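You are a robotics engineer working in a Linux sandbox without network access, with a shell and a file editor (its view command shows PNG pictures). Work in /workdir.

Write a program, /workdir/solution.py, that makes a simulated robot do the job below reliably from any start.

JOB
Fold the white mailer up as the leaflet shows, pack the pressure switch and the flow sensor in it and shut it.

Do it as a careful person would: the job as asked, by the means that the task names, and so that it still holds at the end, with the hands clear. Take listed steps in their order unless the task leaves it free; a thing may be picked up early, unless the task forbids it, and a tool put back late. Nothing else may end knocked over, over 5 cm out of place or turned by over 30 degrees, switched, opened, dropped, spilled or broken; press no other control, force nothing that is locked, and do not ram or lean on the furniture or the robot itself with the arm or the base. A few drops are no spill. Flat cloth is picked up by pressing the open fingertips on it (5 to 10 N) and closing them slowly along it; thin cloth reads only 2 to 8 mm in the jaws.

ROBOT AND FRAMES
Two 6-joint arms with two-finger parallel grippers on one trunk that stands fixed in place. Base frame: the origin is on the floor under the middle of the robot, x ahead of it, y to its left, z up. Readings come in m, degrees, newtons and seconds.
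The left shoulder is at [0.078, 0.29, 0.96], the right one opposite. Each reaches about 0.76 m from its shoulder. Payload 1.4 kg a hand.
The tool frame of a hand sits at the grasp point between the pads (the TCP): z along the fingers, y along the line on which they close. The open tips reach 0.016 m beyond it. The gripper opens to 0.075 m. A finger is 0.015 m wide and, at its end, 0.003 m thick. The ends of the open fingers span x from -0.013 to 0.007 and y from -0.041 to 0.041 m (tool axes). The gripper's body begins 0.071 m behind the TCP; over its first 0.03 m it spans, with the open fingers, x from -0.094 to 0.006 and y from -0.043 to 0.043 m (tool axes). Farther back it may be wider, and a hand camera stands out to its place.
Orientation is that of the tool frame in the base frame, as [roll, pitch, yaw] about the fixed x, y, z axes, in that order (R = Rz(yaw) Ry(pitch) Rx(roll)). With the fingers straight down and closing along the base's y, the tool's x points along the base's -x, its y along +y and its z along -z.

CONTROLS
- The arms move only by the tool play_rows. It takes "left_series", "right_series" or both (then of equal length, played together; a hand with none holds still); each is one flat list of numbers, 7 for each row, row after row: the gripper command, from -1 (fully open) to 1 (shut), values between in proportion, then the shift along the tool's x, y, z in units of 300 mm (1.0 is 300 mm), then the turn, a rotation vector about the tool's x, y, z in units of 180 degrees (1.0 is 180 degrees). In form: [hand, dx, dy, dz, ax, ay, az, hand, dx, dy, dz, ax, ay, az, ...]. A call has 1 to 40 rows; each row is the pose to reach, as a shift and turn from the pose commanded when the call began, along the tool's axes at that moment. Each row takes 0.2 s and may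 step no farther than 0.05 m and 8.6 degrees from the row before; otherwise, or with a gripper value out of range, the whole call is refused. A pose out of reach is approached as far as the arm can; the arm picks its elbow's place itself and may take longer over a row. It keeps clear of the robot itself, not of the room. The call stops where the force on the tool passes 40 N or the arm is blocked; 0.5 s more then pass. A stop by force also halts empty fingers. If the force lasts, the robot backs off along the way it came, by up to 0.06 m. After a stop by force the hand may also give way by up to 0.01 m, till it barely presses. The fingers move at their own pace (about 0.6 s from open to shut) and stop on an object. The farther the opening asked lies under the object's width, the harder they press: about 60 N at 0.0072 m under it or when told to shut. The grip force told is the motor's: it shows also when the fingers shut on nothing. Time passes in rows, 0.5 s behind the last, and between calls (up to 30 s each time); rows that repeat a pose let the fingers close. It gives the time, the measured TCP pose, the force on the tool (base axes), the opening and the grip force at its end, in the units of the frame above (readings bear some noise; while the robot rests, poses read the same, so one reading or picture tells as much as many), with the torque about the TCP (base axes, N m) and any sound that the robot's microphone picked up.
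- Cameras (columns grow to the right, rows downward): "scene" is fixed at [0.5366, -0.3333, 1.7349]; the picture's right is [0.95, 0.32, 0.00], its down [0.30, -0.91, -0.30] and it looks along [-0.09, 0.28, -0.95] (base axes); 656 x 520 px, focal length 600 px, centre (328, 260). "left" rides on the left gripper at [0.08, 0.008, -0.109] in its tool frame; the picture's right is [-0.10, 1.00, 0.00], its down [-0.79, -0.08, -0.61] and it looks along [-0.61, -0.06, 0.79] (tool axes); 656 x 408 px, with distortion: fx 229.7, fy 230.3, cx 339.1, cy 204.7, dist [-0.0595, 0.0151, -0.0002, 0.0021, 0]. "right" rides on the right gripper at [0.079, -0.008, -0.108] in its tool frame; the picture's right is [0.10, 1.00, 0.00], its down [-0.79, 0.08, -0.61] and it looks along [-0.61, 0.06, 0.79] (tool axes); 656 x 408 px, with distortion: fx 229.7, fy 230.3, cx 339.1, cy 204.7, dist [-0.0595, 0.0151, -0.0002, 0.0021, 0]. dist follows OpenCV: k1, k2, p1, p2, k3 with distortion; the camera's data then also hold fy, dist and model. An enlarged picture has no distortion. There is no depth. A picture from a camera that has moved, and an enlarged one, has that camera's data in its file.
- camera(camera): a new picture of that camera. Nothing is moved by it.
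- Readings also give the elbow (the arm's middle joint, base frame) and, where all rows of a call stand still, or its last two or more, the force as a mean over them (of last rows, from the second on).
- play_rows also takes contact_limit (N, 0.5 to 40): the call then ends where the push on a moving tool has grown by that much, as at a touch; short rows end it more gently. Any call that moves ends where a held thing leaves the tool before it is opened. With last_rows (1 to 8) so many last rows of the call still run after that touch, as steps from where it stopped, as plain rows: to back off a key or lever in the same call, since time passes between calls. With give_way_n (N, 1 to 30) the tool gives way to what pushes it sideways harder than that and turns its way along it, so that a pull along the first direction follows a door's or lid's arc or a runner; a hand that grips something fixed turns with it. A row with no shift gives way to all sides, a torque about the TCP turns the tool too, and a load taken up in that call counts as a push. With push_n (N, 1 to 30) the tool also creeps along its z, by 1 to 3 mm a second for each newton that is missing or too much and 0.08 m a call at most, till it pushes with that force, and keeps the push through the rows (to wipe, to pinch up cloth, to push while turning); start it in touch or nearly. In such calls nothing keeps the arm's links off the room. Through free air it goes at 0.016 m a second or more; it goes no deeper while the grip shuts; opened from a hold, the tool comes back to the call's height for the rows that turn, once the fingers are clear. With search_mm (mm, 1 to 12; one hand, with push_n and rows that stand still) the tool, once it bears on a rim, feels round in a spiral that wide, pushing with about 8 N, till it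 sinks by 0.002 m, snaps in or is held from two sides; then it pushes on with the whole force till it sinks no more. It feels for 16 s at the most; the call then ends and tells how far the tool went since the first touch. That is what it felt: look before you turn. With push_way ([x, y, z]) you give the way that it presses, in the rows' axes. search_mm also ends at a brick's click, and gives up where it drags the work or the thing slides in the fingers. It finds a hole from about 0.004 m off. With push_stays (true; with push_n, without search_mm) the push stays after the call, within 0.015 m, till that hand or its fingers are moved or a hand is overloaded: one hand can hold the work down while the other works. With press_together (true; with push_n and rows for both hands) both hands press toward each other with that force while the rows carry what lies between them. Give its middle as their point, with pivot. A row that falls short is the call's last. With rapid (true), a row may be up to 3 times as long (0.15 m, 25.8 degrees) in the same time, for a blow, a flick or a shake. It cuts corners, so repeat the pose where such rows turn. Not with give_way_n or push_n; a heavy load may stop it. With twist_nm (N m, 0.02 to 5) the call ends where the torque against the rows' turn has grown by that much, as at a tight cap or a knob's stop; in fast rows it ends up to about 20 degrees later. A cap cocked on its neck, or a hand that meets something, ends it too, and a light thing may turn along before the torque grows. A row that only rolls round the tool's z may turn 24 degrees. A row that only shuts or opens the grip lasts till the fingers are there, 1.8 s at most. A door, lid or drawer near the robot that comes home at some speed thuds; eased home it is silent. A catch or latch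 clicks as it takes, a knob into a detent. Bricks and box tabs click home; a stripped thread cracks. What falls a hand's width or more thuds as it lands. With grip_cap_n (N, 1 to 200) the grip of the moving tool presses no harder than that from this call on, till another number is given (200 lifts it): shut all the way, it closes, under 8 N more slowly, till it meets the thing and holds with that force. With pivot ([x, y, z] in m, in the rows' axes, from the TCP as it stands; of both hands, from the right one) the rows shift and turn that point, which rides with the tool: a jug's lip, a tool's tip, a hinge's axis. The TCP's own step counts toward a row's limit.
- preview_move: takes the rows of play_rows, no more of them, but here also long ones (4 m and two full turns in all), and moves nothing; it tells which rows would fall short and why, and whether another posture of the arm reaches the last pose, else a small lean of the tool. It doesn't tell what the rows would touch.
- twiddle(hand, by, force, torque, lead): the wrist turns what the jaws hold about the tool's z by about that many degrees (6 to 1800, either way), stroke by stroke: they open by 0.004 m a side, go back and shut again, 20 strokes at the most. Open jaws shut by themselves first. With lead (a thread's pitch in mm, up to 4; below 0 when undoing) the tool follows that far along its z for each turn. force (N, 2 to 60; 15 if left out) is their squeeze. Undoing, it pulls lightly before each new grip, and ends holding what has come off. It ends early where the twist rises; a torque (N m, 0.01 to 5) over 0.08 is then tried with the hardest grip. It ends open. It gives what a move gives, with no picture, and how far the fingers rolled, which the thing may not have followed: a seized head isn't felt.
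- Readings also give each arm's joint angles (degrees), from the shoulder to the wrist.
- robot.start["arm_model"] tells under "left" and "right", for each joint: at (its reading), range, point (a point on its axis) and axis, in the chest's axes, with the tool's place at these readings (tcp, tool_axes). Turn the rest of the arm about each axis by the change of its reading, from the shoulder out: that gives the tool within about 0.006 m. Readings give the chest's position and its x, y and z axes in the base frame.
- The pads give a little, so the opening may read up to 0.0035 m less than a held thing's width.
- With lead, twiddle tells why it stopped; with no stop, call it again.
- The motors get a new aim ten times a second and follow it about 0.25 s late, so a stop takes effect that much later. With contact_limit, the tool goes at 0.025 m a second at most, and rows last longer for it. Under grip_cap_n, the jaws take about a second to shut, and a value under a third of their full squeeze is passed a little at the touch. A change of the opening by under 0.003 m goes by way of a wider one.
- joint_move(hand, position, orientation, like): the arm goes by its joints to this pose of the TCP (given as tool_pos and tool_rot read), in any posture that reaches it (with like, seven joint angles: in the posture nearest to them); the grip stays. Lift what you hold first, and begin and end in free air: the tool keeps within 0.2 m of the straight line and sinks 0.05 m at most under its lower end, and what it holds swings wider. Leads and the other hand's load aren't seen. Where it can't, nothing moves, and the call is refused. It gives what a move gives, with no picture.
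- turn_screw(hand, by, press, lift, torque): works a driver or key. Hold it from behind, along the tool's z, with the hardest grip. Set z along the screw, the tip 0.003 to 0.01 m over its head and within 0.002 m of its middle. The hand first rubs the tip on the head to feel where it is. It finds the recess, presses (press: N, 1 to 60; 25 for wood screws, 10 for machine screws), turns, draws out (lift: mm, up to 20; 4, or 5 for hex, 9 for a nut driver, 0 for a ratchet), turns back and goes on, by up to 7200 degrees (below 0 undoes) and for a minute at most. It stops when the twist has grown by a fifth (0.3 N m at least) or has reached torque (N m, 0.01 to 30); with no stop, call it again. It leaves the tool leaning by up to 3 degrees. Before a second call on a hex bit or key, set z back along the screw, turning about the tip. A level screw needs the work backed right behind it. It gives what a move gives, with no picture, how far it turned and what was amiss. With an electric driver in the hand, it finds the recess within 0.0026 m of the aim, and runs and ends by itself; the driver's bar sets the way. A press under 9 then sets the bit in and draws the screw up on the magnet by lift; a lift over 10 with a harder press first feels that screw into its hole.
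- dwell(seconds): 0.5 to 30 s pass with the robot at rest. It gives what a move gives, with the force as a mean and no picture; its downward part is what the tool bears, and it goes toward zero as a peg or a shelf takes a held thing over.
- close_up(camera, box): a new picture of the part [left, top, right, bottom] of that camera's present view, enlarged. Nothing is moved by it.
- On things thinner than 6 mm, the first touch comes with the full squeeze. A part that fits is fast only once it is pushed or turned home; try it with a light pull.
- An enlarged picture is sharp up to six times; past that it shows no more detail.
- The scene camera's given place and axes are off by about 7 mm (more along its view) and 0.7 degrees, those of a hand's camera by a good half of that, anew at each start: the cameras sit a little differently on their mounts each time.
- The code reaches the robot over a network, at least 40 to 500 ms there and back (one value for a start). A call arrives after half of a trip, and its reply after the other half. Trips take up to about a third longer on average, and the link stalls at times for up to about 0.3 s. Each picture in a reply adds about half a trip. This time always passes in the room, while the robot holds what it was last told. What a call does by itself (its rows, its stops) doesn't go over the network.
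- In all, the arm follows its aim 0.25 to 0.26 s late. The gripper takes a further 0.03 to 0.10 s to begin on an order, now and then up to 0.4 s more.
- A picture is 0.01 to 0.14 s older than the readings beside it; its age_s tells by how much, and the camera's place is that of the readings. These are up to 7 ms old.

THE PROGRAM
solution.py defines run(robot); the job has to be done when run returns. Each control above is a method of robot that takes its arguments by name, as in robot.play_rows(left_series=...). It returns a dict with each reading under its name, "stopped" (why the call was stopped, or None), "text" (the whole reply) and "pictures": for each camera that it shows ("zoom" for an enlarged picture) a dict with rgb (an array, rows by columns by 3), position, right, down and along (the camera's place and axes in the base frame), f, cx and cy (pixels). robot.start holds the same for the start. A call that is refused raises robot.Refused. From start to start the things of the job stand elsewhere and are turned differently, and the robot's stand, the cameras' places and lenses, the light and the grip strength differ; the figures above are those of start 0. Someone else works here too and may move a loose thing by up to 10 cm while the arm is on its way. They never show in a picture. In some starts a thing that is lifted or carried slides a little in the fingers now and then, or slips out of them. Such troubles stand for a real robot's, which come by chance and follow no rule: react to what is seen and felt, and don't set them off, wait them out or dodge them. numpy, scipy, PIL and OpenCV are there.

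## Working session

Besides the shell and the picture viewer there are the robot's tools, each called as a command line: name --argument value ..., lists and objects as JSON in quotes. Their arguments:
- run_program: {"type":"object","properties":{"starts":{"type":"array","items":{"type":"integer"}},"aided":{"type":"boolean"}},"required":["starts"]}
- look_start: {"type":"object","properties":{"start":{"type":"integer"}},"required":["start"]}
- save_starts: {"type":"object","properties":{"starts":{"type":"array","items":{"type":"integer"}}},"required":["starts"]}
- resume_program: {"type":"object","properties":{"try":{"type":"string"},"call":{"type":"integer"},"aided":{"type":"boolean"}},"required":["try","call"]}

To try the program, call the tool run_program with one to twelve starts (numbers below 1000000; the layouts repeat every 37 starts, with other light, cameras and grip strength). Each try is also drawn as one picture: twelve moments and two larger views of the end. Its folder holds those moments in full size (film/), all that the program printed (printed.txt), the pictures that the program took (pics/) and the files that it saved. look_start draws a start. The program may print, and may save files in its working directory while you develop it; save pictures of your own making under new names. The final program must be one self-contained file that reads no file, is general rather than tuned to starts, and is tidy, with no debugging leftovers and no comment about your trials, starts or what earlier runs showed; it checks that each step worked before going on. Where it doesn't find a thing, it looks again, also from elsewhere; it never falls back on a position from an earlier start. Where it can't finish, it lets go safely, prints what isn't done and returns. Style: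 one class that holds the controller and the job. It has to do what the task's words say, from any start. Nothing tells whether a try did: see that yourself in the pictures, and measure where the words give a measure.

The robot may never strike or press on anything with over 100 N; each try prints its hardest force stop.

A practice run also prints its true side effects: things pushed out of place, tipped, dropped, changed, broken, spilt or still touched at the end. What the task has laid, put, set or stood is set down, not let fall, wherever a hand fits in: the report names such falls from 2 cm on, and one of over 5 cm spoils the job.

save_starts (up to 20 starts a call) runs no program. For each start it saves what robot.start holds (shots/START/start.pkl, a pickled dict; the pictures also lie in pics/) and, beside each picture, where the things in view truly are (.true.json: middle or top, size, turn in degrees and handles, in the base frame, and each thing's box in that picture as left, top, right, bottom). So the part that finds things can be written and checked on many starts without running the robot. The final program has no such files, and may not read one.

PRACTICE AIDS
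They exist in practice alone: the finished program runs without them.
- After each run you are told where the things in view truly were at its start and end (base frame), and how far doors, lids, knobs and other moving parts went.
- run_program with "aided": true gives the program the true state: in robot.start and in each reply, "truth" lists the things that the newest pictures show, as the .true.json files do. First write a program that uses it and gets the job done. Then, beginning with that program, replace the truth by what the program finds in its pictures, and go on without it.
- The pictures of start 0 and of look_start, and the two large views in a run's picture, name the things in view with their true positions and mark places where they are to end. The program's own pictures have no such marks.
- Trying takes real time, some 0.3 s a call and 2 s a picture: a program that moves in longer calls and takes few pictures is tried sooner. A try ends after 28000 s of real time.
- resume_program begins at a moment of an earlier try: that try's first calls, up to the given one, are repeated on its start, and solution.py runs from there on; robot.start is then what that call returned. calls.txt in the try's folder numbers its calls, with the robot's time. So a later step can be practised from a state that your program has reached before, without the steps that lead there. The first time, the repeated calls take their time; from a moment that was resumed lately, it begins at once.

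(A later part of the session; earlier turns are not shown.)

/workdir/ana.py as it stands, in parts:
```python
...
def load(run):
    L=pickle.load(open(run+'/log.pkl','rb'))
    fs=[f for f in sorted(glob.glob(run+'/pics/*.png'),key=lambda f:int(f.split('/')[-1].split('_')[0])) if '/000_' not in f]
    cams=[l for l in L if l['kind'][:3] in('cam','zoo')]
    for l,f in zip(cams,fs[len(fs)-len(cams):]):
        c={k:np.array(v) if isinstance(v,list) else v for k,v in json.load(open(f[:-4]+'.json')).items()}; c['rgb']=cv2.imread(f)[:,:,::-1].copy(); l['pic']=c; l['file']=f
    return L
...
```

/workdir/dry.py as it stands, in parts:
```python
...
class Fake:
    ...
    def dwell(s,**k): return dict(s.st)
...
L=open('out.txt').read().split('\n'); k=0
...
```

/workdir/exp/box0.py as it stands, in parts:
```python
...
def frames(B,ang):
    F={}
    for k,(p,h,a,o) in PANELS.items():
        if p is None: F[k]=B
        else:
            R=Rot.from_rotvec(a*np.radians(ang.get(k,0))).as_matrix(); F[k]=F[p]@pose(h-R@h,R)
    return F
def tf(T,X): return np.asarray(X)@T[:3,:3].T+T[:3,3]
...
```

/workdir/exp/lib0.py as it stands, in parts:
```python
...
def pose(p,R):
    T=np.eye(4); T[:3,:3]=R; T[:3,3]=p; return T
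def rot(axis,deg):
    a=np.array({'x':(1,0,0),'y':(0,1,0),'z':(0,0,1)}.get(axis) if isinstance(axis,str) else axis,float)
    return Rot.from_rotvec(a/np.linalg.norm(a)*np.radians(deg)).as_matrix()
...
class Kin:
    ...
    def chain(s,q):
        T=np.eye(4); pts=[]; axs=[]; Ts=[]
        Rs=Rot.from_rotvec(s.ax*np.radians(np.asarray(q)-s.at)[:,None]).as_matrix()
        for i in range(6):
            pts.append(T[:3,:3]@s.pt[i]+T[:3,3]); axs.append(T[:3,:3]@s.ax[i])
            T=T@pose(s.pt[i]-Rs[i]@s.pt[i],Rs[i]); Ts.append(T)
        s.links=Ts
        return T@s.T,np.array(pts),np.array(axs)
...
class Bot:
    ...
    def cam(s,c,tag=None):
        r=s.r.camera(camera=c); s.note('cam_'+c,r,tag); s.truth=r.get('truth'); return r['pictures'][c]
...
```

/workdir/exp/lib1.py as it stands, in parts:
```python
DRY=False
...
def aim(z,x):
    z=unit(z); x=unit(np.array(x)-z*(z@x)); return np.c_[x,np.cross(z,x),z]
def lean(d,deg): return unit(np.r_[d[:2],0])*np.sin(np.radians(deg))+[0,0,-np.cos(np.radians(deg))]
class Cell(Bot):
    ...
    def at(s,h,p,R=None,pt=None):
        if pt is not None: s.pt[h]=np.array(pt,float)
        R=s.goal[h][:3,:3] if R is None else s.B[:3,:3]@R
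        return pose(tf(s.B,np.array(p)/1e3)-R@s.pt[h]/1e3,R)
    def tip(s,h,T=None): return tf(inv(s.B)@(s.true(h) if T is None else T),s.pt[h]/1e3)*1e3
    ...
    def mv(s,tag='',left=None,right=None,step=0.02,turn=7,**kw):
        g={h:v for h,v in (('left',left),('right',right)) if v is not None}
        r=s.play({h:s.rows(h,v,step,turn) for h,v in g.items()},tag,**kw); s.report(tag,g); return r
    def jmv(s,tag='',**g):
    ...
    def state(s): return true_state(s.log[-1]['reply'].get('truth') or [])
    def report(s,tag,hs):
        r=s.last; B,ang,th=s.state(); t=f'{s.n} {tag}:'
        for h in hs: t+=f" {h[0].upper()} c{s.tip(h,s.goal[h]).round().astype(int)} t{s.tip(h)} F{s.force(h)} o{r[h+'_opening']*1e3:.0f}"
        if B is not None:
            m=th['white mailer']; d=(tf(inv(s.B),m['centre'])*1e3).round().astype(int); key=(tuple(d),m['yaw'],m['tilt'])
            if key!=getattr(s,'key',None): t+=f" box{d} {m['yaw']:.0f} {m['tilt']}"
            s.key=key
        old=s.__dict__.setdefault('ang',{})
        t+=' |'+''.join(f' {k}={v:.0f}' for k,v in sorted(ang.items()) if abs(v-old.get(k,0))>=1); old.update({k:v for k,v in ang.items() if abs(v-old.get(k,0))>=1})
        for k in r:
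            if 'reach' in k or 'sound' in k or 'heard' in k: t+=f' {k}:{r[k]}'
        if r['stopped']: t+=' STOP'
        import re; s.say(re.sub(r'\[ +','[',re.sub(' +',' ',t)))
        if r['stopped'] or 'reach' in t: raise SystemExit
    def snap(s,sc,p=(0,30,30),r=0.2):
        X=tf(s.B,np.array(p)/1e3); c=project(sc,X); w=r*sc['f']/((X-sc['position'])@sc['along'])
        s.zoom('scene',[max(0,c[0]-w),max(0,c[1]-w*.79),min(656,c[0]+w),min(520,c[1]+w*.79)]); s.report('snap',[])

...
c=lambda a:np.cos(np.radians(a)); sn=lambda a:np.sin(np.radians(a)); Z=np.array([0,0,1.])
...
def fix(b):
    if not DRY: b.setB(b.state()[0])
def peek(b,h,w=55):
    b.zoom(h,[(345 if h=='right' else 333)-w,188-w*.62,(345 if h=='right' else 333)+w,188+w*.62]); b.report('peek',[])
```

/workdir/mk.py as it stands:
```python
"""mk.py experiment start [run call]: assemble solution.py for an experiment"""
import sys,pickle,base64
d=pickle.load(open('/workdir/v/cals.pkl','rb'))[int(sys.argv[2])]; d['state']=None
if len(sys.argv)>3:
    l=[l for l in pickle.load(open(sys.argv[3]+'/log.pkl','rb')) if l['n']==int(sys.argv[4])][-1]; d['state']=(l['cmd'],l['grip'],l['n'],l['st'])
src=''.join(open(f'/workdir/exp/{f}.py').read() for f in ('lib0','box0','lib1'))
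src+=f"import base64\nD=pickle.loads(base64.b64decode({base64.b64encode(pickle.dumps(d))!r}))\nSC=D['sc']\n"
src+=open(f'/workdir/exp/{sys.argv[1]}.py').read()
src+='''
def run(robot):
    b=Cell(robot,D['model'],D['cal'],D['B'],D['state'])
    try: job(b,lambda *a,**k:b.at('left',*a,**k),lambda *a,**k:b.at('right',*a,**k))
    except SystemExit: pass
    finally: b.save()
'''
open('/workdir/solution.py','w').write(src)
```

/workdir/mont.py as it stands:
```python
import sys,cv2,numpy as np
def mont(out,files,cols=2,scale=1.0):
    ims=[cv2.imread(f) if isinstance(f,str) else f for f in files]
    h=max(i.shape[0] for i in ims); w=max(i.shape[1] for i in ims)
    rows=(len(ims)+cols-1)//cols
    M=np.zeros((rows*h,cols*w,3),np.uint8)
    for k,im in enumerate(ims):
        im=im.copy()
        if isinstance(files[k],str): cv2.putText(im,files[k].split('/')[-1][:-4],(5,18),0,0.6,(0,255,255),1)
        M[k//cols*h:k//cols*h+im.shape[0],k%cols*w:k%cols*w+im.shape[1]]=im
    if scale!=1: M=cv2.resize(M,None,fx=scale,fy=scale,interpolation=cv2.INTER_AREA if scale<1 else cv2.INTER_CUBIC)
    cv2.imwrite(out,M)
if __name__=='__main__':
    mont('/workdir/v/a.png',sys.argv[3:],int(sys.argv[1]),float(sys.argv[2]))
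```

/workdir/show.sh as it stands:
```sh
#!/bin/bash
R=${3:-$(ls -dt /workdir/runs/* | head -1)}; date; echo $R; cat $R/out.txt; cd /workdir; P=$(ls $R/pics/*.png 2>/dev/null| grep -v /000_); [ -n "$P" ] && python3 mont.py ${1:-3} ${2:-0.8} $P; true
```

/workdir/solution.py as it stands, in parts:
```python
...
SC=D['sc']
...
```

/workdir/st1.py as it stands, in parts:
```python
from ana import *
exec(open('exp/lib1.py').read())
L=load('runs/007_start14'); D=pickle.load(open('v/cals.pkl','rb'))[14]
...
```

resume_program --try "030_start14" --call 32 --aided true

```text
start 14: the program ran to its end; ended at 65 s after 6 calls; force stops 0; side effects: none; picture: runs/036_start14/film.png
truly, at the start (base frame, m): white mailer middle [0.365, 0.002, 0.741], turned -73.0 degrees; pressure switch middle [0.685, -0.111, 0.754], turned -123.0 degrees; white mailer inside top [0.369, 0.003, 0.743], turned -73.0 degrees; flow sensor middle [0.755, -0.166, 0.754], turned -133.0 degrees; white mailer left front ear middle [0.26, 0.076, 0.741], turned to -0.0 degrees (shut 90.0, open 0.0); white mailer left outer wall middle [0.332, 0.108, 0.741], turned to -0.0 degrees (shut 90.0, open 0.0); white mailer left wall top middle [0.323, 0.137, 0.741], turned to -0.0 degrees (shut 90.0, open 0.0); white mailer left inner wall middle [0.314, 0.166, 0.741], turned to -0.0 degrees (shut 90.0, open 0.0); white mailer front wall middle [0.29, -0.022, 0.741], turned to 0.0 degrees (shut 90.0, open 0.0); white mailer left back ear middle [0.408, 0.123, 0.741], turned to 0.0 degrees (shut 90.0, open 0.0); white mailer back wall middle [0.441, 0.025, 0.741], turned to -0.0 degrees (shut 90.0, open 0.0); white mailer right front ear middle [0.322, -0.119, 0.741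], turned to -0.0 degrees (shut 90.0, open 0.0); white mailer left lid wing middle [0.487, 0.136, 0.741], turned to 0.0 degrees (shut 90.0, open 0.0); white mailer right outer wall middle [0.398, -0.104, 0.741], turned to -0.0 degrees (shut 90.0, open 0.0); white mailer lid middle [0.514, 0.048, 0.741], turned to -0.0 degrees (shut 90.0, open 0.0); white mailer right back ear middle [0.47, -0.073, 0.741], turned to 0.0 degrees (shut 90.0, open 0.0)
truly, at the end (base frame, m): white mailer middle [0.383, 0.068, 0.742], turned -40.0 degrees; pressure switch middle [0.685, -0.111, 0.754], turned -123.0 degrees; white mailer inside top [0.385, 0.071, 0.743], turned -40.0 degrees; flow sensor middle [0.755, -0.166, 0.754], turned -133.0 degrees; white mailer front wall middle [0.333, 0.008, 0.746], turned to 8.9 degrees (shut 90.0, open 0.0); white mailer left front ear middle [0.255, 0.074, 0.746], turned to 0.1 degrees (shut 90.0, open 0.0); white mailer left outer wall middle [0.298, 0.139, 0.742], turned to 0.3 degrees (shut 90.0, open 0.0); white mailer right front ear middle [0.412, -0.057, 0.746], turned to 0.6 degrees (shut 90.0, open 0.0); white mailer left wall top middle [0.274, 0.159, 0.742], turned to 0.5 degrees (shut 90.0, open 0.0); white mailer left inner wall middle [0.251, 0.178, 0.742], turned to -0.0 degrees (shut 90.0, open 0.0); white mailer right outer wall middle [0.468, -0.003, 0.742], turned to 0.1 degrees (shut 90.0, open 0.0); white mailer back wall middle [0.434, 0.129, 0.742], turned to 0.0 degrees (shut 90.0, open 0.0); white mailer left back ear middle [0.354, 0.193, 0.742], turned to 0.1 degrees (shut 90.0, open 0.0); white mailer right wall top middle [0.492, -0.023, 0.742], turned to 0.0 degrees (shut 90.0, open 0.0); white mailer right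 inner wall middle [0.515, -0.042, 0.742], turned to -0.0 degrees (shut 90.0, open 0.0); white mailer right back ear middle [0.511, 0.062, 0.742], turned to 0.2 degrees (shut 90.0, open 0.0)
truly, parts that move: white mailer left front ear turns from 90 (shut) to 0 (open) degrees: -0 at the start, -0 to 0.1 on the way, 0.1 at the end; white mailer left outer wall turns from 90 (shut) to 0 (open) degrees: -0 at the start, -0 to 0.3 on the way, 0.3 at the end; white mailer left wall top turns from 90 (shut) to 0 (open) degrees: -0 at the start, -0 to 0.6 on the way, 0.5 at the end; white mailer left inner wall turns from 90 (shut) to 0 (open) degrees: -0 at the start, -0 to -0 on the way, -0 at the end; white mailer front wall turns from 90 (shut) to 0 (open) degrees: 0 at the start, 0 to 25.5 on the way, 8.9 at the end; white mailer left back ear turns from 90 (shut) to 0 (open) degrees: 0 at the start, 0 to 0.1 on the way, 0.1 at the end; white mailer back wall turns from 90 (shut) to 0 (open) degrees: -0 at the start, -0 to 0.1 on the way, 0 at the end; white mailer right front ear turns from 90 (shut) to 0 (open) degrees: -0 at the start, -0 to 0.6 on the way, 0.6 at the end
```

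```bash
cd /workdir && ./show.sh 3 0.8
```

```text
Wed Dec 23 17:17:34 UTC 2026
/workdir/runs/036_start14
33 close: L c[-35 -44 3] t[-34.6 -47. 2.2] F[0.1 0.9 -21.5] o65 box[-6 -4 1] -40 0 |
34 tilt: L c[-35 -44 3] t[-34.2 -43. 2. ] F[-0.1 -0. -20.6] o62 | front=26
35 dwell: |
36 open: L c[-35 -44 3] t[-33.9 -45.7 3.7] F[-0.3 0.8 -9.1] o75 | front=9
37 up: L c[-35 -44 38] t[-35.3 -45.2 36.5] F[0.3 0.9 2.7] o75 box[-6 -4 2] -40 0 |
38 round: L c[-30 -116 5] t[-29.8 -113.3 43.8] F[2.2 79.4 -215.6] o18 box[0 0 2] -40 0 | left hand out of reach, approached as far as the arm can:row 10 (row 10: the arm would meet the robot's body; short by 0.003 m and 5.0 degrees)
```

```bash
cd /workdir && cat > exp/e13.py <<'E'
def job(b,L,R):
    fix(b); U=50
    def P(a,r,o=0,sl=20,ah=None):
        w=lambda a:np.array([0,-c(a),sn(a)]); n=np.array([0,sn(a),c(a)])
        return L(np.array([U,-51.5,1.5])+r*w(a)+o*n,aim(-w(ah or a)*c(sl)+[sn(sl),0,0],[-1,0,0]),pt=(0,0,16))
    Rm=b.B[:3,:3].T@P(30,50)[:3,:3]; lo=(0,-np.sign(Rm[2,1])*9,16)
    b.mv('round',left=[(L([U,-120,40],Rm,pt=lo),18),L([U,-116,4])]); b.cam('left')
    b.mv('in',left=[L([U,-95,4])],step=.006); peek(b,'left')
    b.mv('lift',left=[P(28,45,7)])
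    b.mv('pinch',left=[(P(30,45),0)]*3); peek(b,'left')
    for a in (45,60,80): b.mv('fold',left=[(P(a,46),[0,0,-3])])
    b.mv('back',left=[(P(a,46),[0,0,0]) for a in (60,42)])
    b.mv('deep',left=[(P(42,46),16),P(42,22)]); peek(b,'left')
    b.mv('pinch',left=[(P(42,22),0)]*3)
    for a in (60,80,100,120,135,145): b.mv('fold',left=[(P(a,22,sl=30),[0,0,-4])])
    b.cam('left'); dwell(b,5)
    b.mv('back',left=[(P(a,22,sl=30),[0,0,-2]) for a in (130,115,100,88)])
    b.mv('open',left=[(P(88,22,sl=30),30,[0,0,0]),P(88,90)])
    b.snap(SC)
E
python3 mk.py e13 14 runs/036_start14 37; python3 dry.py 14
```

```text
38 round {'lbeam': (22, 'cam')}
time 34 calls 23
```

resume_program --try "036_start14" --call 37 --aided true

```text
start 14: the program ran to its end; ended at 101 s after 25 calls; force stops 0; side effects: none; picture: runs/037_start14/film.png
truly, at the start (base frame, m): white mailer middle [0.365, 0.002, 0.741], turned -73.0 degrees; pressure switch middle [0.685, -0.111, 0.754], turned -123.0 degrees; white mailer inside top [0.369, 0.003, 0.743], turned -73.0 degrees; flow sensor middle [0.755, -0.166, 0.754], turned -133.0 degrees; white mailer left front ear middle [0.26, 0.076, 0.741], turned to -0.0 degrees (shut 90.0, open 0.0); white mailer left outer wall middle [0.332, 0.108, 0.741], turned to -0.0 degrees (shut 90.0, open 0.0); white mailer left wall top middle [0.323, 0.137, 0.741], turned to -0.0 degrees (shut 90.0, open 0.0); white mailer left inner wall middle [0.314, 0.166, 0.741], turned to -0.0 degrees (shut 90.0, open 0.0); white mailer front wall middle [0.29, -0.022, 0.741], turned to 0.0 degrees (shut 90.0, open 0.0); white mailer left back ear middle [0.408, 0.123, 0.741], turned to 0.0 degrees (shut 90.0, open 0.0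); white mailer back wall middle [0.441, 0.025, 0.741], turned to -0.0 degrees (shut 90.0, open 0.0); white mailer right front ear middle [0.322, -0.119, 0.741], turned to -0.0 degrees (shut 90.0, open 0.0); white mailer left lid wing middle [0.487, 0.136, 0.741], turned to 0.0 degrees (shut 90.0, open 0.0); white mailer right outer wall middle [0.398, -0.104, 0.741], turned to -0.0 degrees (shut 90.0, open 0.0); white mailer lid middle [0.514, 0.048, 0.741], turned to -0.0 degrees (shut 90.0, open 0.0); white mailer right back ear middle [0.47, -0.073, 0.741], turned to 0.0 degrees (shut 90.0, open 0.0)
truly, at the end (base frame, m): white mailer middle [0.392, 0.08, 0.746], turned -41.0 degrees; pressure switch middle [0.685, -0.111, 0.754], turned -123.0 degrees; white mailer inside top [0.395, 0.082, 0.748], turned -41.0 degrees; flow sensor middle [0.755, -0.166, 0.754], turned -133.0 degrees; white mailer front wall middle [0.341, 0.02, 0.743], turned to 7.7 degrees (shut 90.0, open 0.0); white mailer right front ear middle [0.419, -0.046, 0.743], turned to 0.6 degrees (shut 90.0, open 0.0); white mailer right outer wall middle [0.476, 0.007, 0.747], turned to 0.5 degrees (shut 90.0, open 0.0); white mailer right wall top middle [0.499, -0.013, 0.747], turned to 0.0 degrees (shut 90.0, open 0.0); white mailer right inner wall middle [0.522, -0.033, 0.747], turned to -0.0 degrees (shut 90.0, open 0.0); white mailer back wall middle [0.444, 0.139, 0.754], turned to -0.1 degrees (shut 90.0, open 0.0); white mailer right back ear middle [0.52, 0.071, 0.753], turned to 0.2 degrees (shut 90.0, open 0.0); white mailer left front ear middle [0.264, 0.088, 0.743], turned to 0.1 degrees (shut 90.0, open 0.0); white mailer left outer wall middle [0.308, 0.152, 0.746], turned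 to 0.2 degrees (shut 90.0, open 0.0); white mailer left wall top middle [0.285, 0.172, 0.747], turned to 0.5 degrees (shut 90.0, open 0.0); white mailer left back ear middle [0.366, 0.205, 0.753], turned to 0.1 degrees (shut 90.0, open 0.0); white mailer lid middle [0.494, 0.197, 0.761], turned to 0.0 degrees (shut 90.0, open 0.0)
truly, parts that move: white mailer left front ear turns from 90 (shut) to 0 (open) degrees: -0 at the start, -0 to 0.1 on the way, 0.1 at the end; white mailer left outer wall turns from 90 (shut) to 0 (open) degrees: -0 at the start, -0 to 0.3 on the way, 0.2 at the end; white mailer left wall top turns from 90 (shut) to 0 (open) degrees: -0 at the start, -0 to 0.6 on the way, 0.5 at the end; white mailer left inner wall turns from 90 (shut) to 0 (open) degrees: -0 at the start, -0 to -0 on the way, -0 at the end; white mailer front wall turns from 90 (shut) to 0 (open) degrees: 0 at the start, 0 to 25.5 on the way, 7.7 at the end; white mailer left back ear turns from 90 (shut) to 0 (open) degrees: 0 at the start, 0 to 0.1 on the way, 0.1 at the end; white mailer back wall turns from 90 (shut) to 0 (open) degrees: -0 at the start, -0.4 to 0.1 on the way, -0.1 at the end; white mailer right front ear turns from 90 (shut) to 0 (open) degrees: -0 at the start, -0 to 0.6 on the way, 0.6 at the end
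```

```bash
cd /workdir && ./show.sh 3 0.8
```

```text
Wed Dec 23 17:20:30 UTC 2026
/workdir/runs/037_start14
38 round: L c[50 -116 4] t[51.3 -116.8 10.7] F[-1. -2.1 -7.1] o18 box[0 -1 8] -40 7 | front=7
40 in: L c[50 -95 4] t[51.1 -105. 11.3] F[-0.8 2.4 -4.6] o18 box[0 6 7] -40 6 | front=6
41 peek: |
42 lift: L c[50 -88 29] t[50.4 -89. 28.8] F[0.2 1.3 0. ] o18 box[-1 15 7] -41 5 | front=8
43 pinch: L c[50 -90 24] t[48.9 -88.8 23.1] F[-0.6 -2.2 0.8] o0 |
44 peek: |
45 fold: L c[50 -84 34] t[47.9 -86.3 27.4] F[-0.3 -1.4 1.3] o0 |
46 fold: L c[50 -75 41] t[47.7 -75.8 37.1] F[0.2 -1.2 0.5] o0 |
47 fold: L c[50 -59 47] t[45.3 -58.5 43.2] F[0.1 -0.6 1.2] o0 |
48 back: L c[50 -86 32] t[49.8 -86. 32.6] F[-0.9 0.8 0.3] o0 |
49 deep: L c[50 -68 16] t[49.1 -67.7 16.7] F[1.1 0.8 -0.5] o16 |
50 peek: |
51 pinch: L c[50 -68 16] t[47.6 -67.6 14.4] F[-0.5 -0.7 1.5] o0 |
52 fold: L c[50 -62 21] t[43.8 -63.1 14.2] F[-0.7 -1.3 1.4] o0 |
53 fold: L c[50 -55 23] t[40.9 -54. 17.2] F[-0.3 -0.5 1.3] o0 |
54 fold: L c[50 -48 23] t[41.1 -45.5 17.7] F[0.3 -0.6 -0.6] o0 |
55 fold: L c[50 -40 21] t[43.8 -35.9 14.9] F[1.7 -2.2 -2.7] o0 |
56 fold: L c[50 -36 17] t[46. -31.4 10.1] F[1.1 -2.2 -1.2] o0 |
57 fold: L c[50 -33 14] t[47.6 -30.8 8.1] F[1.7 -1.4 -1.5] o0 box[-1 15 6] -41 5 |
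59 dwell: |
60 back: L c[50 -52 23] t[46.1 -52.9 20.3] F[-0.8 0.5 1.7] o0 |
61 open: L c[50 -55 91] t[50.3 -54.5 92.1] F[0. -0.2 -0.9] o30 |
62 snap: |
```

View /workdir/v/a.png

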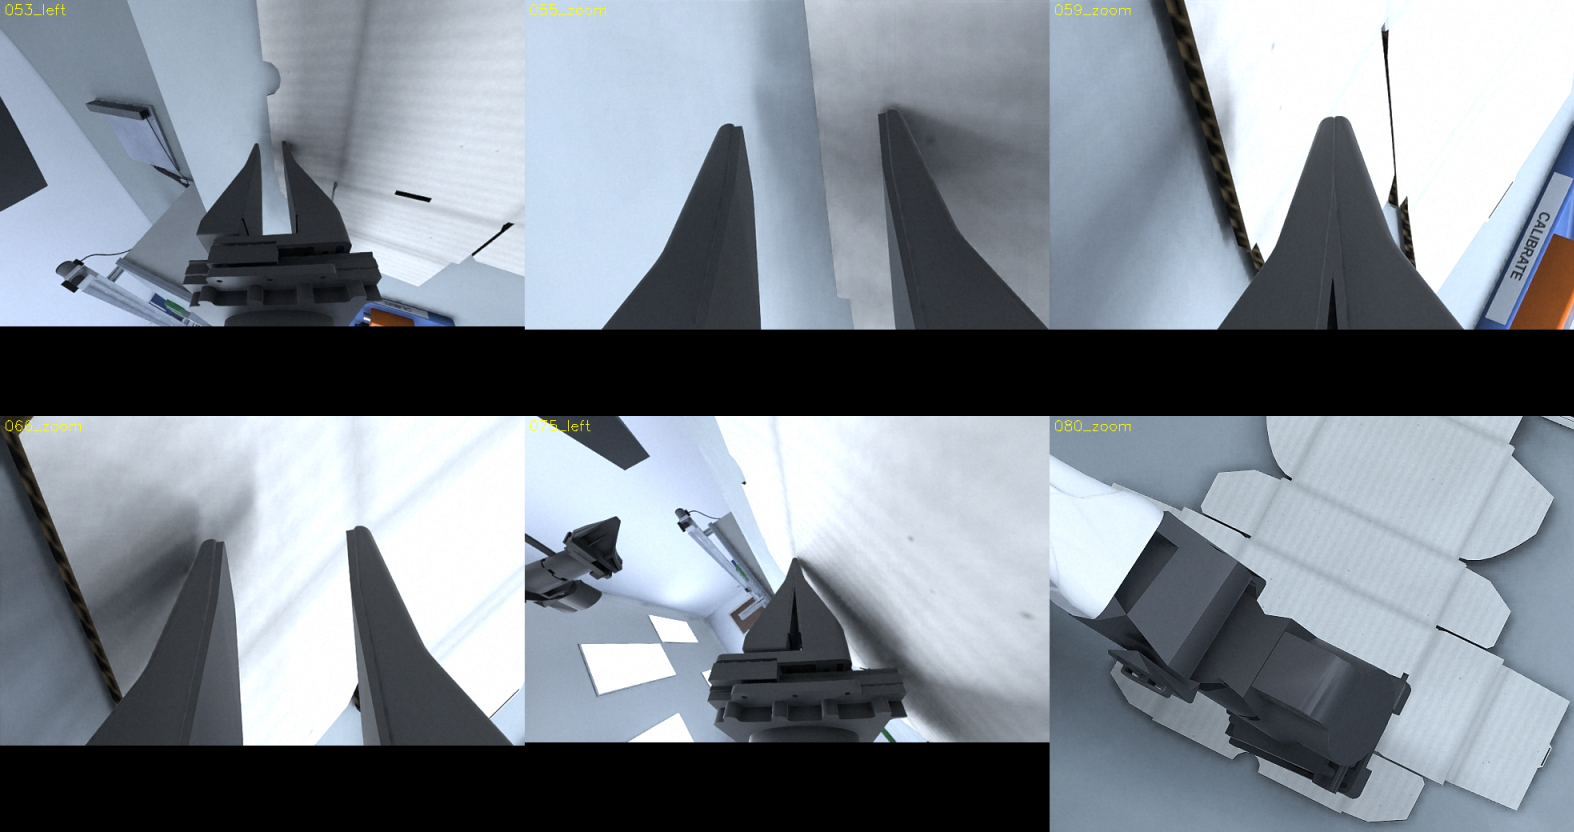

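```bash
cd /workdir && python3 - <<'E'
s=open('exp/lib1.py').read()
s=s.replace("        R=s.goal[h][:3,:3] if R is None else s.B[:3,:3]@R\n","        R=s.__dict__.setdefault('lastR',{}).get(h,s.goal[h][:3,:3]) if R is None else s.B[:3,:3]@R\n        s.__dict__.setdefault('lastR',{})[h]=R\n")
s=s.replace("    def report(s,tag,hs):\n","    def report(s,tag,hs):\n        s.lastR={}\n")
open('exp/lib1.py','w').write(s)
E
python3 mk.py e13 14 runs/036_start14 37; python3 dry.py 14
```

```text
38 round {'lbeam': (22, 'cam')}
40 in {'lbeam': (28, 'cam')}
time 30 calls 23
```

resume_program --try "036_start14" --call 37 --aided true

```text
start 14: the program ran to its end; ended at 96 s after 25 calls; force stops 0; side effects: none; picture: runs/038_start14/film.png
truly, at the start (base frame, m): white mailer middle [0.365, 0.002, 0.741], turned -73.0 degrees; pressure switch middle [0.685, -0.111, 0.754], turned -123.0 degrees; white mailer inside top [0.369, 0.003, 0.743], turned -73.0 degrees; flow sensor middle [0.755, -0.166, 0.754], turned -133.0 degrees; white mailer left front ear middle [0.26, 0.076, 0.741], turned to -0.0 degrees (shut 90.0, open 0.0); white mailer left outer wall middle [0.332, 0.108, 0.741], turned to -0.0 degrees (shut 90.0, open 0.0); white mailer left wall top middle [0.323, 0.137, 0.741], turned to -0.0 degrees (shut 90.0, open 0.0); white mailer left inner wall middle [0.314, 0.166, 0.741], turned to -0.0 degrees (shut 90.0, open 0.0); white mailer front wall middle [0.29, -0.022, 0.741], turned to 0.0 degrees (shut 90.0, open 0.0); white mailer left back ear middle [0.408, 0.123, 0.741], turned to 0.0 degrees (shut 90.0, open 0.0); white mailer back wall middle [0.441, 0.025, 0.741], turned to -0.0 degrees (shut 90.0, open 0.0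); white mailer right front ear middle [0.322, -0.119, 0.741], turned to -0.0 degrees (shut 90.0, open 0.0); white mailer left lid wing middle [0.487, 0.136, 0.741], turned to 0.0 degrees (shut 90.0, open 0.0); white mailer right outer wall middle [0.398, -0.104, 0.741], turned to -0.0 degrees (shut 90.0, open 0.0); white mailer lid middle [0.514, 0.048, 0.741], turned to -0.0 degrees (shut 90.0, open 0.0); white mailer right back ear middle [0.47, -0.073, 0.741], turned to 0.0 degrees (shut 90.0, open 0.0)
truly, at the end (base frame, m): white mailer middle [0.384, 0.068, 0.742], turned -40.0 degrees; pressure switch middle [0.685, -0.111, 0.754], turned -123.0 degrees; white mailer inside top [0.387, 0.071, 0.743], turned -40.0 degrees; flow sensor middle [0.755, -0.166, 0.754], turned -133.0 degrees; white mailer front wall middle [0.35, 0.026, 0.769], turned to 84.0 degrees (shut 90.0, open 0.0); white mailer right front ear middle [0.427, -0.04, 0.767], turned to -4.6 degrees (shut 90.0, open 0.0); white mailer right outer wall middle [0.47, -0.003, 0.742], turned to 0.1 degrees (shut 90.0, open 0.0); white mailer right wall top middle [0.494, -0.022, 0.742], turned to 0.0 degrees (shut 90.0, open 0.0); white mailer right inner wall middle [0.517, -0.041, 0.742], turned to -0.0 degrees (shut 90.0, open 0.0); white mailer back wall middle [0.435, 0.129, 0.742], turned to -0.0 degrees (shut 90.0, open 0.0); white mailer right back ear middle [0.513, 0.063, 0.742], turned to 0.3 degrees (shut 90.0, open 0.0); white mailer left outer wall middle [0.299, 0.139, 0.742], turned to 0.0 degrees (shut 90.0, open 0.0); white mailer left back ear middle [0.355, 0.193, 0.742], turned to 0.2 degrees (shut 90.0, open 0.0); white mailer lid middle [0.484, 0.189, 0.742], turned to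 0.0 degrees (shut 90.0, open 0.0); white mailer right lid wing middle [0.555, 0.131, 0.742], turned to 0.1 degrees (shut 90.0, open 0.0); white mailer left inner wall middle [0.252, 0.177, 0.742], turned to -0.0 degrees (shut 90.0, open 0.0)
truly, parts that move: white mailer left front ear turns from 90 (shut) to 0 (open) degrees: -0 at the start, -16.7 to 0.1 on the way, -4.6 at the end; white mailer left outer wall turns from 90 (shut) to 0 (open) degrees: -0 at the start, -0 to 0.3 on the way, 0 at the end; white mailer left wall top turns from 90 (shut) to 0 (open) degrees: -0 at the start, -0 to 0.5 on the way, 0.4 at the end; white mailer left inner wall turns from 90 (shut) to 0 (open) degrees: -0 at the start, -0 to -0 on the way, -0 at the end; white mailer front wall turns from 90 (shut) to 0 (open) degrees: 0 at the start, 0 to 144.1 on the way, 84 at the end; white mailer left back ear turns from 90 (shut) to 0 (open) degrees: 0 at the start, 0 to 0.2 on the way, 0.2 at the end; white mailer back wall turns from 90 (shut) to 0 (open) degrees: -0 at the start, -0 to 2.4 on the way, -0 at the end; white mailer right front ear turns from 90 (shut) to 0 (open) degrees: -0 at the start, -16.7 to 0.6 on the way, -4.6 at the end
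```

```bash
cd /workdir && ./show.sh 3 0.8
```

```text
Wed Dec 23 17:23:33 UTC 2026
/workdir/runs/038_start14
38 round: L c[50 -116 4] t[49.2 -116.3 5.4] F[0.4 1.6 -0.4] o18 box[0 0 2] -40 0 |
40 in: L c[50 -95 4] t[50.4 -97.5 5.7] F[0.1 3.2 -2. ] o18 |
41 peek: |
42 lift: L c[50 -88 29] t[49.4 -89.1 25.9] F[0.6 0.1 0.7] o18 box[0 4 9] -40 2 |
43 pinch: L c[50 -90 24] t[49.2 -88. 26.9] F[0.4 -1.4 -1.5] o2 box[0 3 4] -40 2 | back=2 front=24
44 peek: |
45 fold: L c[50 -84 34] t[49.4 -81.8 34.7] F[-0.5 -2. -3.1] o2 box[0 4 3] -40 2 | front=39
46 fold: L c[50 -75 41] t[49.9 -72.4 41.1] F[-0.2 -1.8 -2.2] o2 box[0 4 2] -39 1 | back=1 front=56
47 fold: L c[50 -59 47] t[49.3 -57.5 46.2] F[-0.5 -1.2 -1.7] o2 box[0 4 2] -39 0 | front=77
48 back: L c[50 -86 32] t[50.6 -85.2 33. ] F[-0.7 0. 0.4] o2 box[1 1 2] -40 1 | front=41
49 deep: L c[50 -68 16] t[49.7 -67.8 17.3] F[0.4 0.9 -0.8] o16 box[1 1 2] -40 0 | front=37
50 peek: |
51 pinch: L c[50 -68 16] t[49.4 -67.4 17. ] F[-0.1 0.4 -0.2] o2 box[1 1 2] -39 0 | front=42
52 fold: L c[50 -62 21] t[44.5 -59. 20.3] F[2.5 -0.1 -5.9] o2 box[-2 7 1] -43 0 | front=58
53 fold: L c[50 -55 23] t[44.7 -51.7 22.9] F[3. -0.6 -8.1] o2 | front=78
54 fold: L c[50 -48 23] t[45.4 -45. 23.2] F[3.8 -2.2 -10. ] o2 box[-2 7 1] -42 0 | front=98
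55 fold: L c[50 -40 21] t[47.9 -38.6 20.4] F[2.4 -2.6 -7.2] o2 box[-1 4 1] -40 0 | front=120
56 fold: L c[50 -36 17] t[48.7 -35. 17.2] F[1.7 -2.4 -5.4] o2 box[0 4 1] -40 0 | front=134
57 fold: L c[50 -33 14] t[50.4 -33. 16.4] F[1.4 -2.2 -5.8] o2 box[1 3 3] -40 1 | fear_l=-7 fear_r=-7 front=142
59 dwell: box[1 3 1] -40 0 | fear_l=-17 fear_r=-17 front=144
60 back: L c[50 -52 23] t[51.2 -51.9 24.2] F[-0.3 0.1 -2.2] o2 box[1 1 2] -40 0 | fear_l=-5 fear_r=-5 front=88
61 open: L c[50 -55 91] t[50.7 -53.5 92.5] F[0.1 -0.3 -1.3] o30 | front=84
62 snap: |
```

```bash
cd /workdir && cat >> exp/lib1.py <<'E'
def about(p,ax,a): R=rot(ax,a); p=np.array(p)/1e3; return pose(p-R@p,R)
def on(b,h,panel,ang,p,z,x,M=np.eye(4),o=0):
    F=frames(M@pose([0,0,.0015],np.eye(3)),ang)[panel]
    return b.at(h,tf(F,np.r_[p,o]/1e3)*1e3,F[:3,:3]@aim(np.r_[z,0],np.r_[x,0]),pt=(0,0,16))
E
cat > exp/e14.py <<'E'
def job(b,L,R):
    fix(b)
    E=lambda a,M=np.eye(4),d=0,sl=38:on(b,'left','bear_l',{'back':a},(-92-d*c(sl),83+d*sn(sl)),(c(sl),-sn(sl)),(0,-1),M)
    T=lambda t:about([0,-51.5,0],'x',t)
    W=lambda r,t=0:on(b,'right','front',{'front':84},(45,-51.5-r),(0,1),(-1,0),T(t))
    b.jmv('away',left=(L([-150,60,150],aim(lean([1,0],40),[-1,0,0])),70))
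    b.jmv('over',right=(W(90),30))
    b.mv('pinch',right=[W(30),(W(30),0),W(30),W(30)])
    b.mv('tilt',right=[W(30,t) for t in (15,30,45)]); b.cam('left'); b.report('look',[])
    t=27 if DRY else b.state()[2]['white mailer']['tilt']
    b.jmv('ear',left=E(0,T(t),60)); b.cam('left')
    b.mv('in',left=[E(0,T(t))]); b.cam('left')
    b.mv('pinch',left=[(E(0,T(t)),0)]*4)
    b.mv('off',right=[(W(30,45),40),W(30,45),W(95,45)])
    b.jmv('park',right='P')
    for a,tt in ((12,20),(27,10),(42,0),(60,0),(90,0),(120,0),(138,0)): b.mv('fold',left=[(E(a,T(tt)),[0,0,-3*(tt==0)])])
    b.snap(SC); dwell(b,5)
    b.mv('back',left=[(E(a),[0,0,-2]) for a in (125,110,95,86)])
    b.mv('open',left=[(E(86),30,[0,0,0]),E(86,d=70)])
    b.snap(SC)
E
python3 mk.py e14 14 runs/038_start14 62; python3 dry.py 14
```

```text
73 off {'rjoint': (2, '3'), 'rbeam': (34, 'cam')}
74 park {'rjoint': (5, '3')}
79 fold {'ljoint': (-5, '3')}
80 fold {'ljoint': (-9, '3'), 'lbeam': (22, 'motor')}
81 fold {'lbeam': (-22, 'motor'), 'ljoint': (-8, '3')}
84 back {'lbeam': (-6, 'motor'), 'ljoint': (-9, '3')}
85 open {'ljoint': (-10, '3'), 'lbeam': (8, 'cam')}
UNREACH left [ 55.2  47.7 164.5 -88.  130.1 -31.1] 6.195573116917228 -> 81 fold: L c[-92 28 23] t[-98.
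time 35 calls 22
```

```bash
cd /workdir && python3 - <<'E'
exec(open('exp/lib0.py').read())
np.set_printoptions(precision=4,suppress=True)
for st in (14,3):
  s=pickle.load(open(f'shots/{st}/start.pkl','rb'))
  for h in ('left','right'):
    K=Kin(s['arm_model'][h],np.array([0,0,.96])); T,p,a=K.chain([0,0,90,0,90,0])
    print(st,h,K.range.tolist()); print(np.c_[p,a]); print(T[:3])
print(s['chest position'],s['chest axes'],list(s.keys()))
E
```

```text
14 left [[-148.0, 173.0], [-88.0, 118.0], [2.0, 175.0], [-88.0, 88.0], [2.0, 178.0], [-118.0, 118.0]]
[[ 0.06    0.3     0.9191  0.      0.     -1.    ]
 [ 0.08    0.2999  0.96   -0.      1.      0.    ]
 [ 0.08    0.2999  1.224  -0.      1.     -0.    ]
 [ 0.325   0.2999  1.284  -0.      1.     -0.    ]
 [ 0.399   0.3     1.3236 -0.0002 -0.      1.    ]
 [ 0.4343  0.3     1.284  -1.     -0.0001 -0.0002]]
[[ 0.0002 -0.0001  1.      0.5653]
 [ 0.      1.      0.0001  0.3   ]
 [-1.      0.      0.0002  1.2401]]
14 right [[-148.0, 173.0], [-88.0, 118.0], [2.0, 175.0], [-88.0, 88.0], [2.0, 178.0], [-118.0, 118.0]]
[[ 0.06   -0.3     0.9191  0.      0.      1.    ]
 [ 0.08   -0.3     0.96    0.0001  1.      0.    ]
 [ 0.08   -0.3     1.224   0.0001  1.      0.    ]
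 [ 0.325  -0.2999  1.2841  0.0001  1.      0.    ]
 [ 0.399  -0.3     1.3236  0.0001 -0.     -1.    ]
 [ 0.4343 -0.3     1.2841  1.     -0.0001  0.    ]]
[[ 0.      0.0001  1.      0.5653]
 [-0.0001  1.     -0.0001 -0.3   ]
 [-1.     -0.0001  0.      1.2401]]
3 left [[-148.0, 173.0], [-88.0, 118.0], [2.0, 175.0], [-88.0, 88.0], [2.0, 178.0], [-118.0, 118.0]]
[[ 0.06    0.3     0.9191  0.      0.     -1.    ]
 [ 0.08    0.3     0.96    0.      1.      0.    ]
 [ 0.08    0.3     1.224   0.      1.     -0.    ]
 [ 0.325   0.3     1.2841  0.      1.     -0.    ]
 [ 0.399   0.3     1.3236 -0.0002  0.      1.    ]
 [ 0.4343  0.3     1.2841 -1.      0.0001 -0.0002]]
[[ 0.0002  0.0001  1.      0.5653]
 [ 0.      1.     -0.0001  0.3   ]
 [-1.      0.      0.0002  1.2401]]
3 right [[-148.0, 173.0], [-88.0, 118.0], [2.0, 175.0], [-88.0, 88.0], [2.0, 178.0], [-118.0, 118.0]]
[[ 0.06   -0.3     0.9191  0.      0.      1.    ]
 [ 0.08   -0.3     0.96    0.      1.      0.    ]
 [ 0.08   -0.3     1.224   0.      1.     -0.    ]
 [ 0.325  -0.3     1.2839  0.      1.      0.    ]
 [ 0.399  -0.3     1.3235 -0.0002  0.     -1.    ]
 [ 0.4343 -0.3     1.284   1.     -0.     -0.0002]]
[[-0.0002  0.      1.      0.5652]
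 [ 0.0001  1.     -0.     -0.3   ]
 [-1.      0.0001 -0.0002  1.24  ]]
[-0.0001, 0.0001, 0.9599] [[1.0, -0.0002, 0.0], [0.0002, 1.0, 0.0], [0.0, 0.0, 1.0]] ['stopped', 'text', 'time_s', 'left_tool_pos', 'left_tool_rot', 'left_ft_force', 'left_wrist_torque', 'left_opening', 'left_grip_force', 'left_joint angles', 'left_elbow', 'right_tool_pos', 'right_tool_rot', 'right_ft_force', 'right_wrist_torque', 'right_opening', 'right_grip_force', 'right_joint angles', 'right_elbow', 'chest position', 'chest axes', 'pictures', 'arm_model']
```

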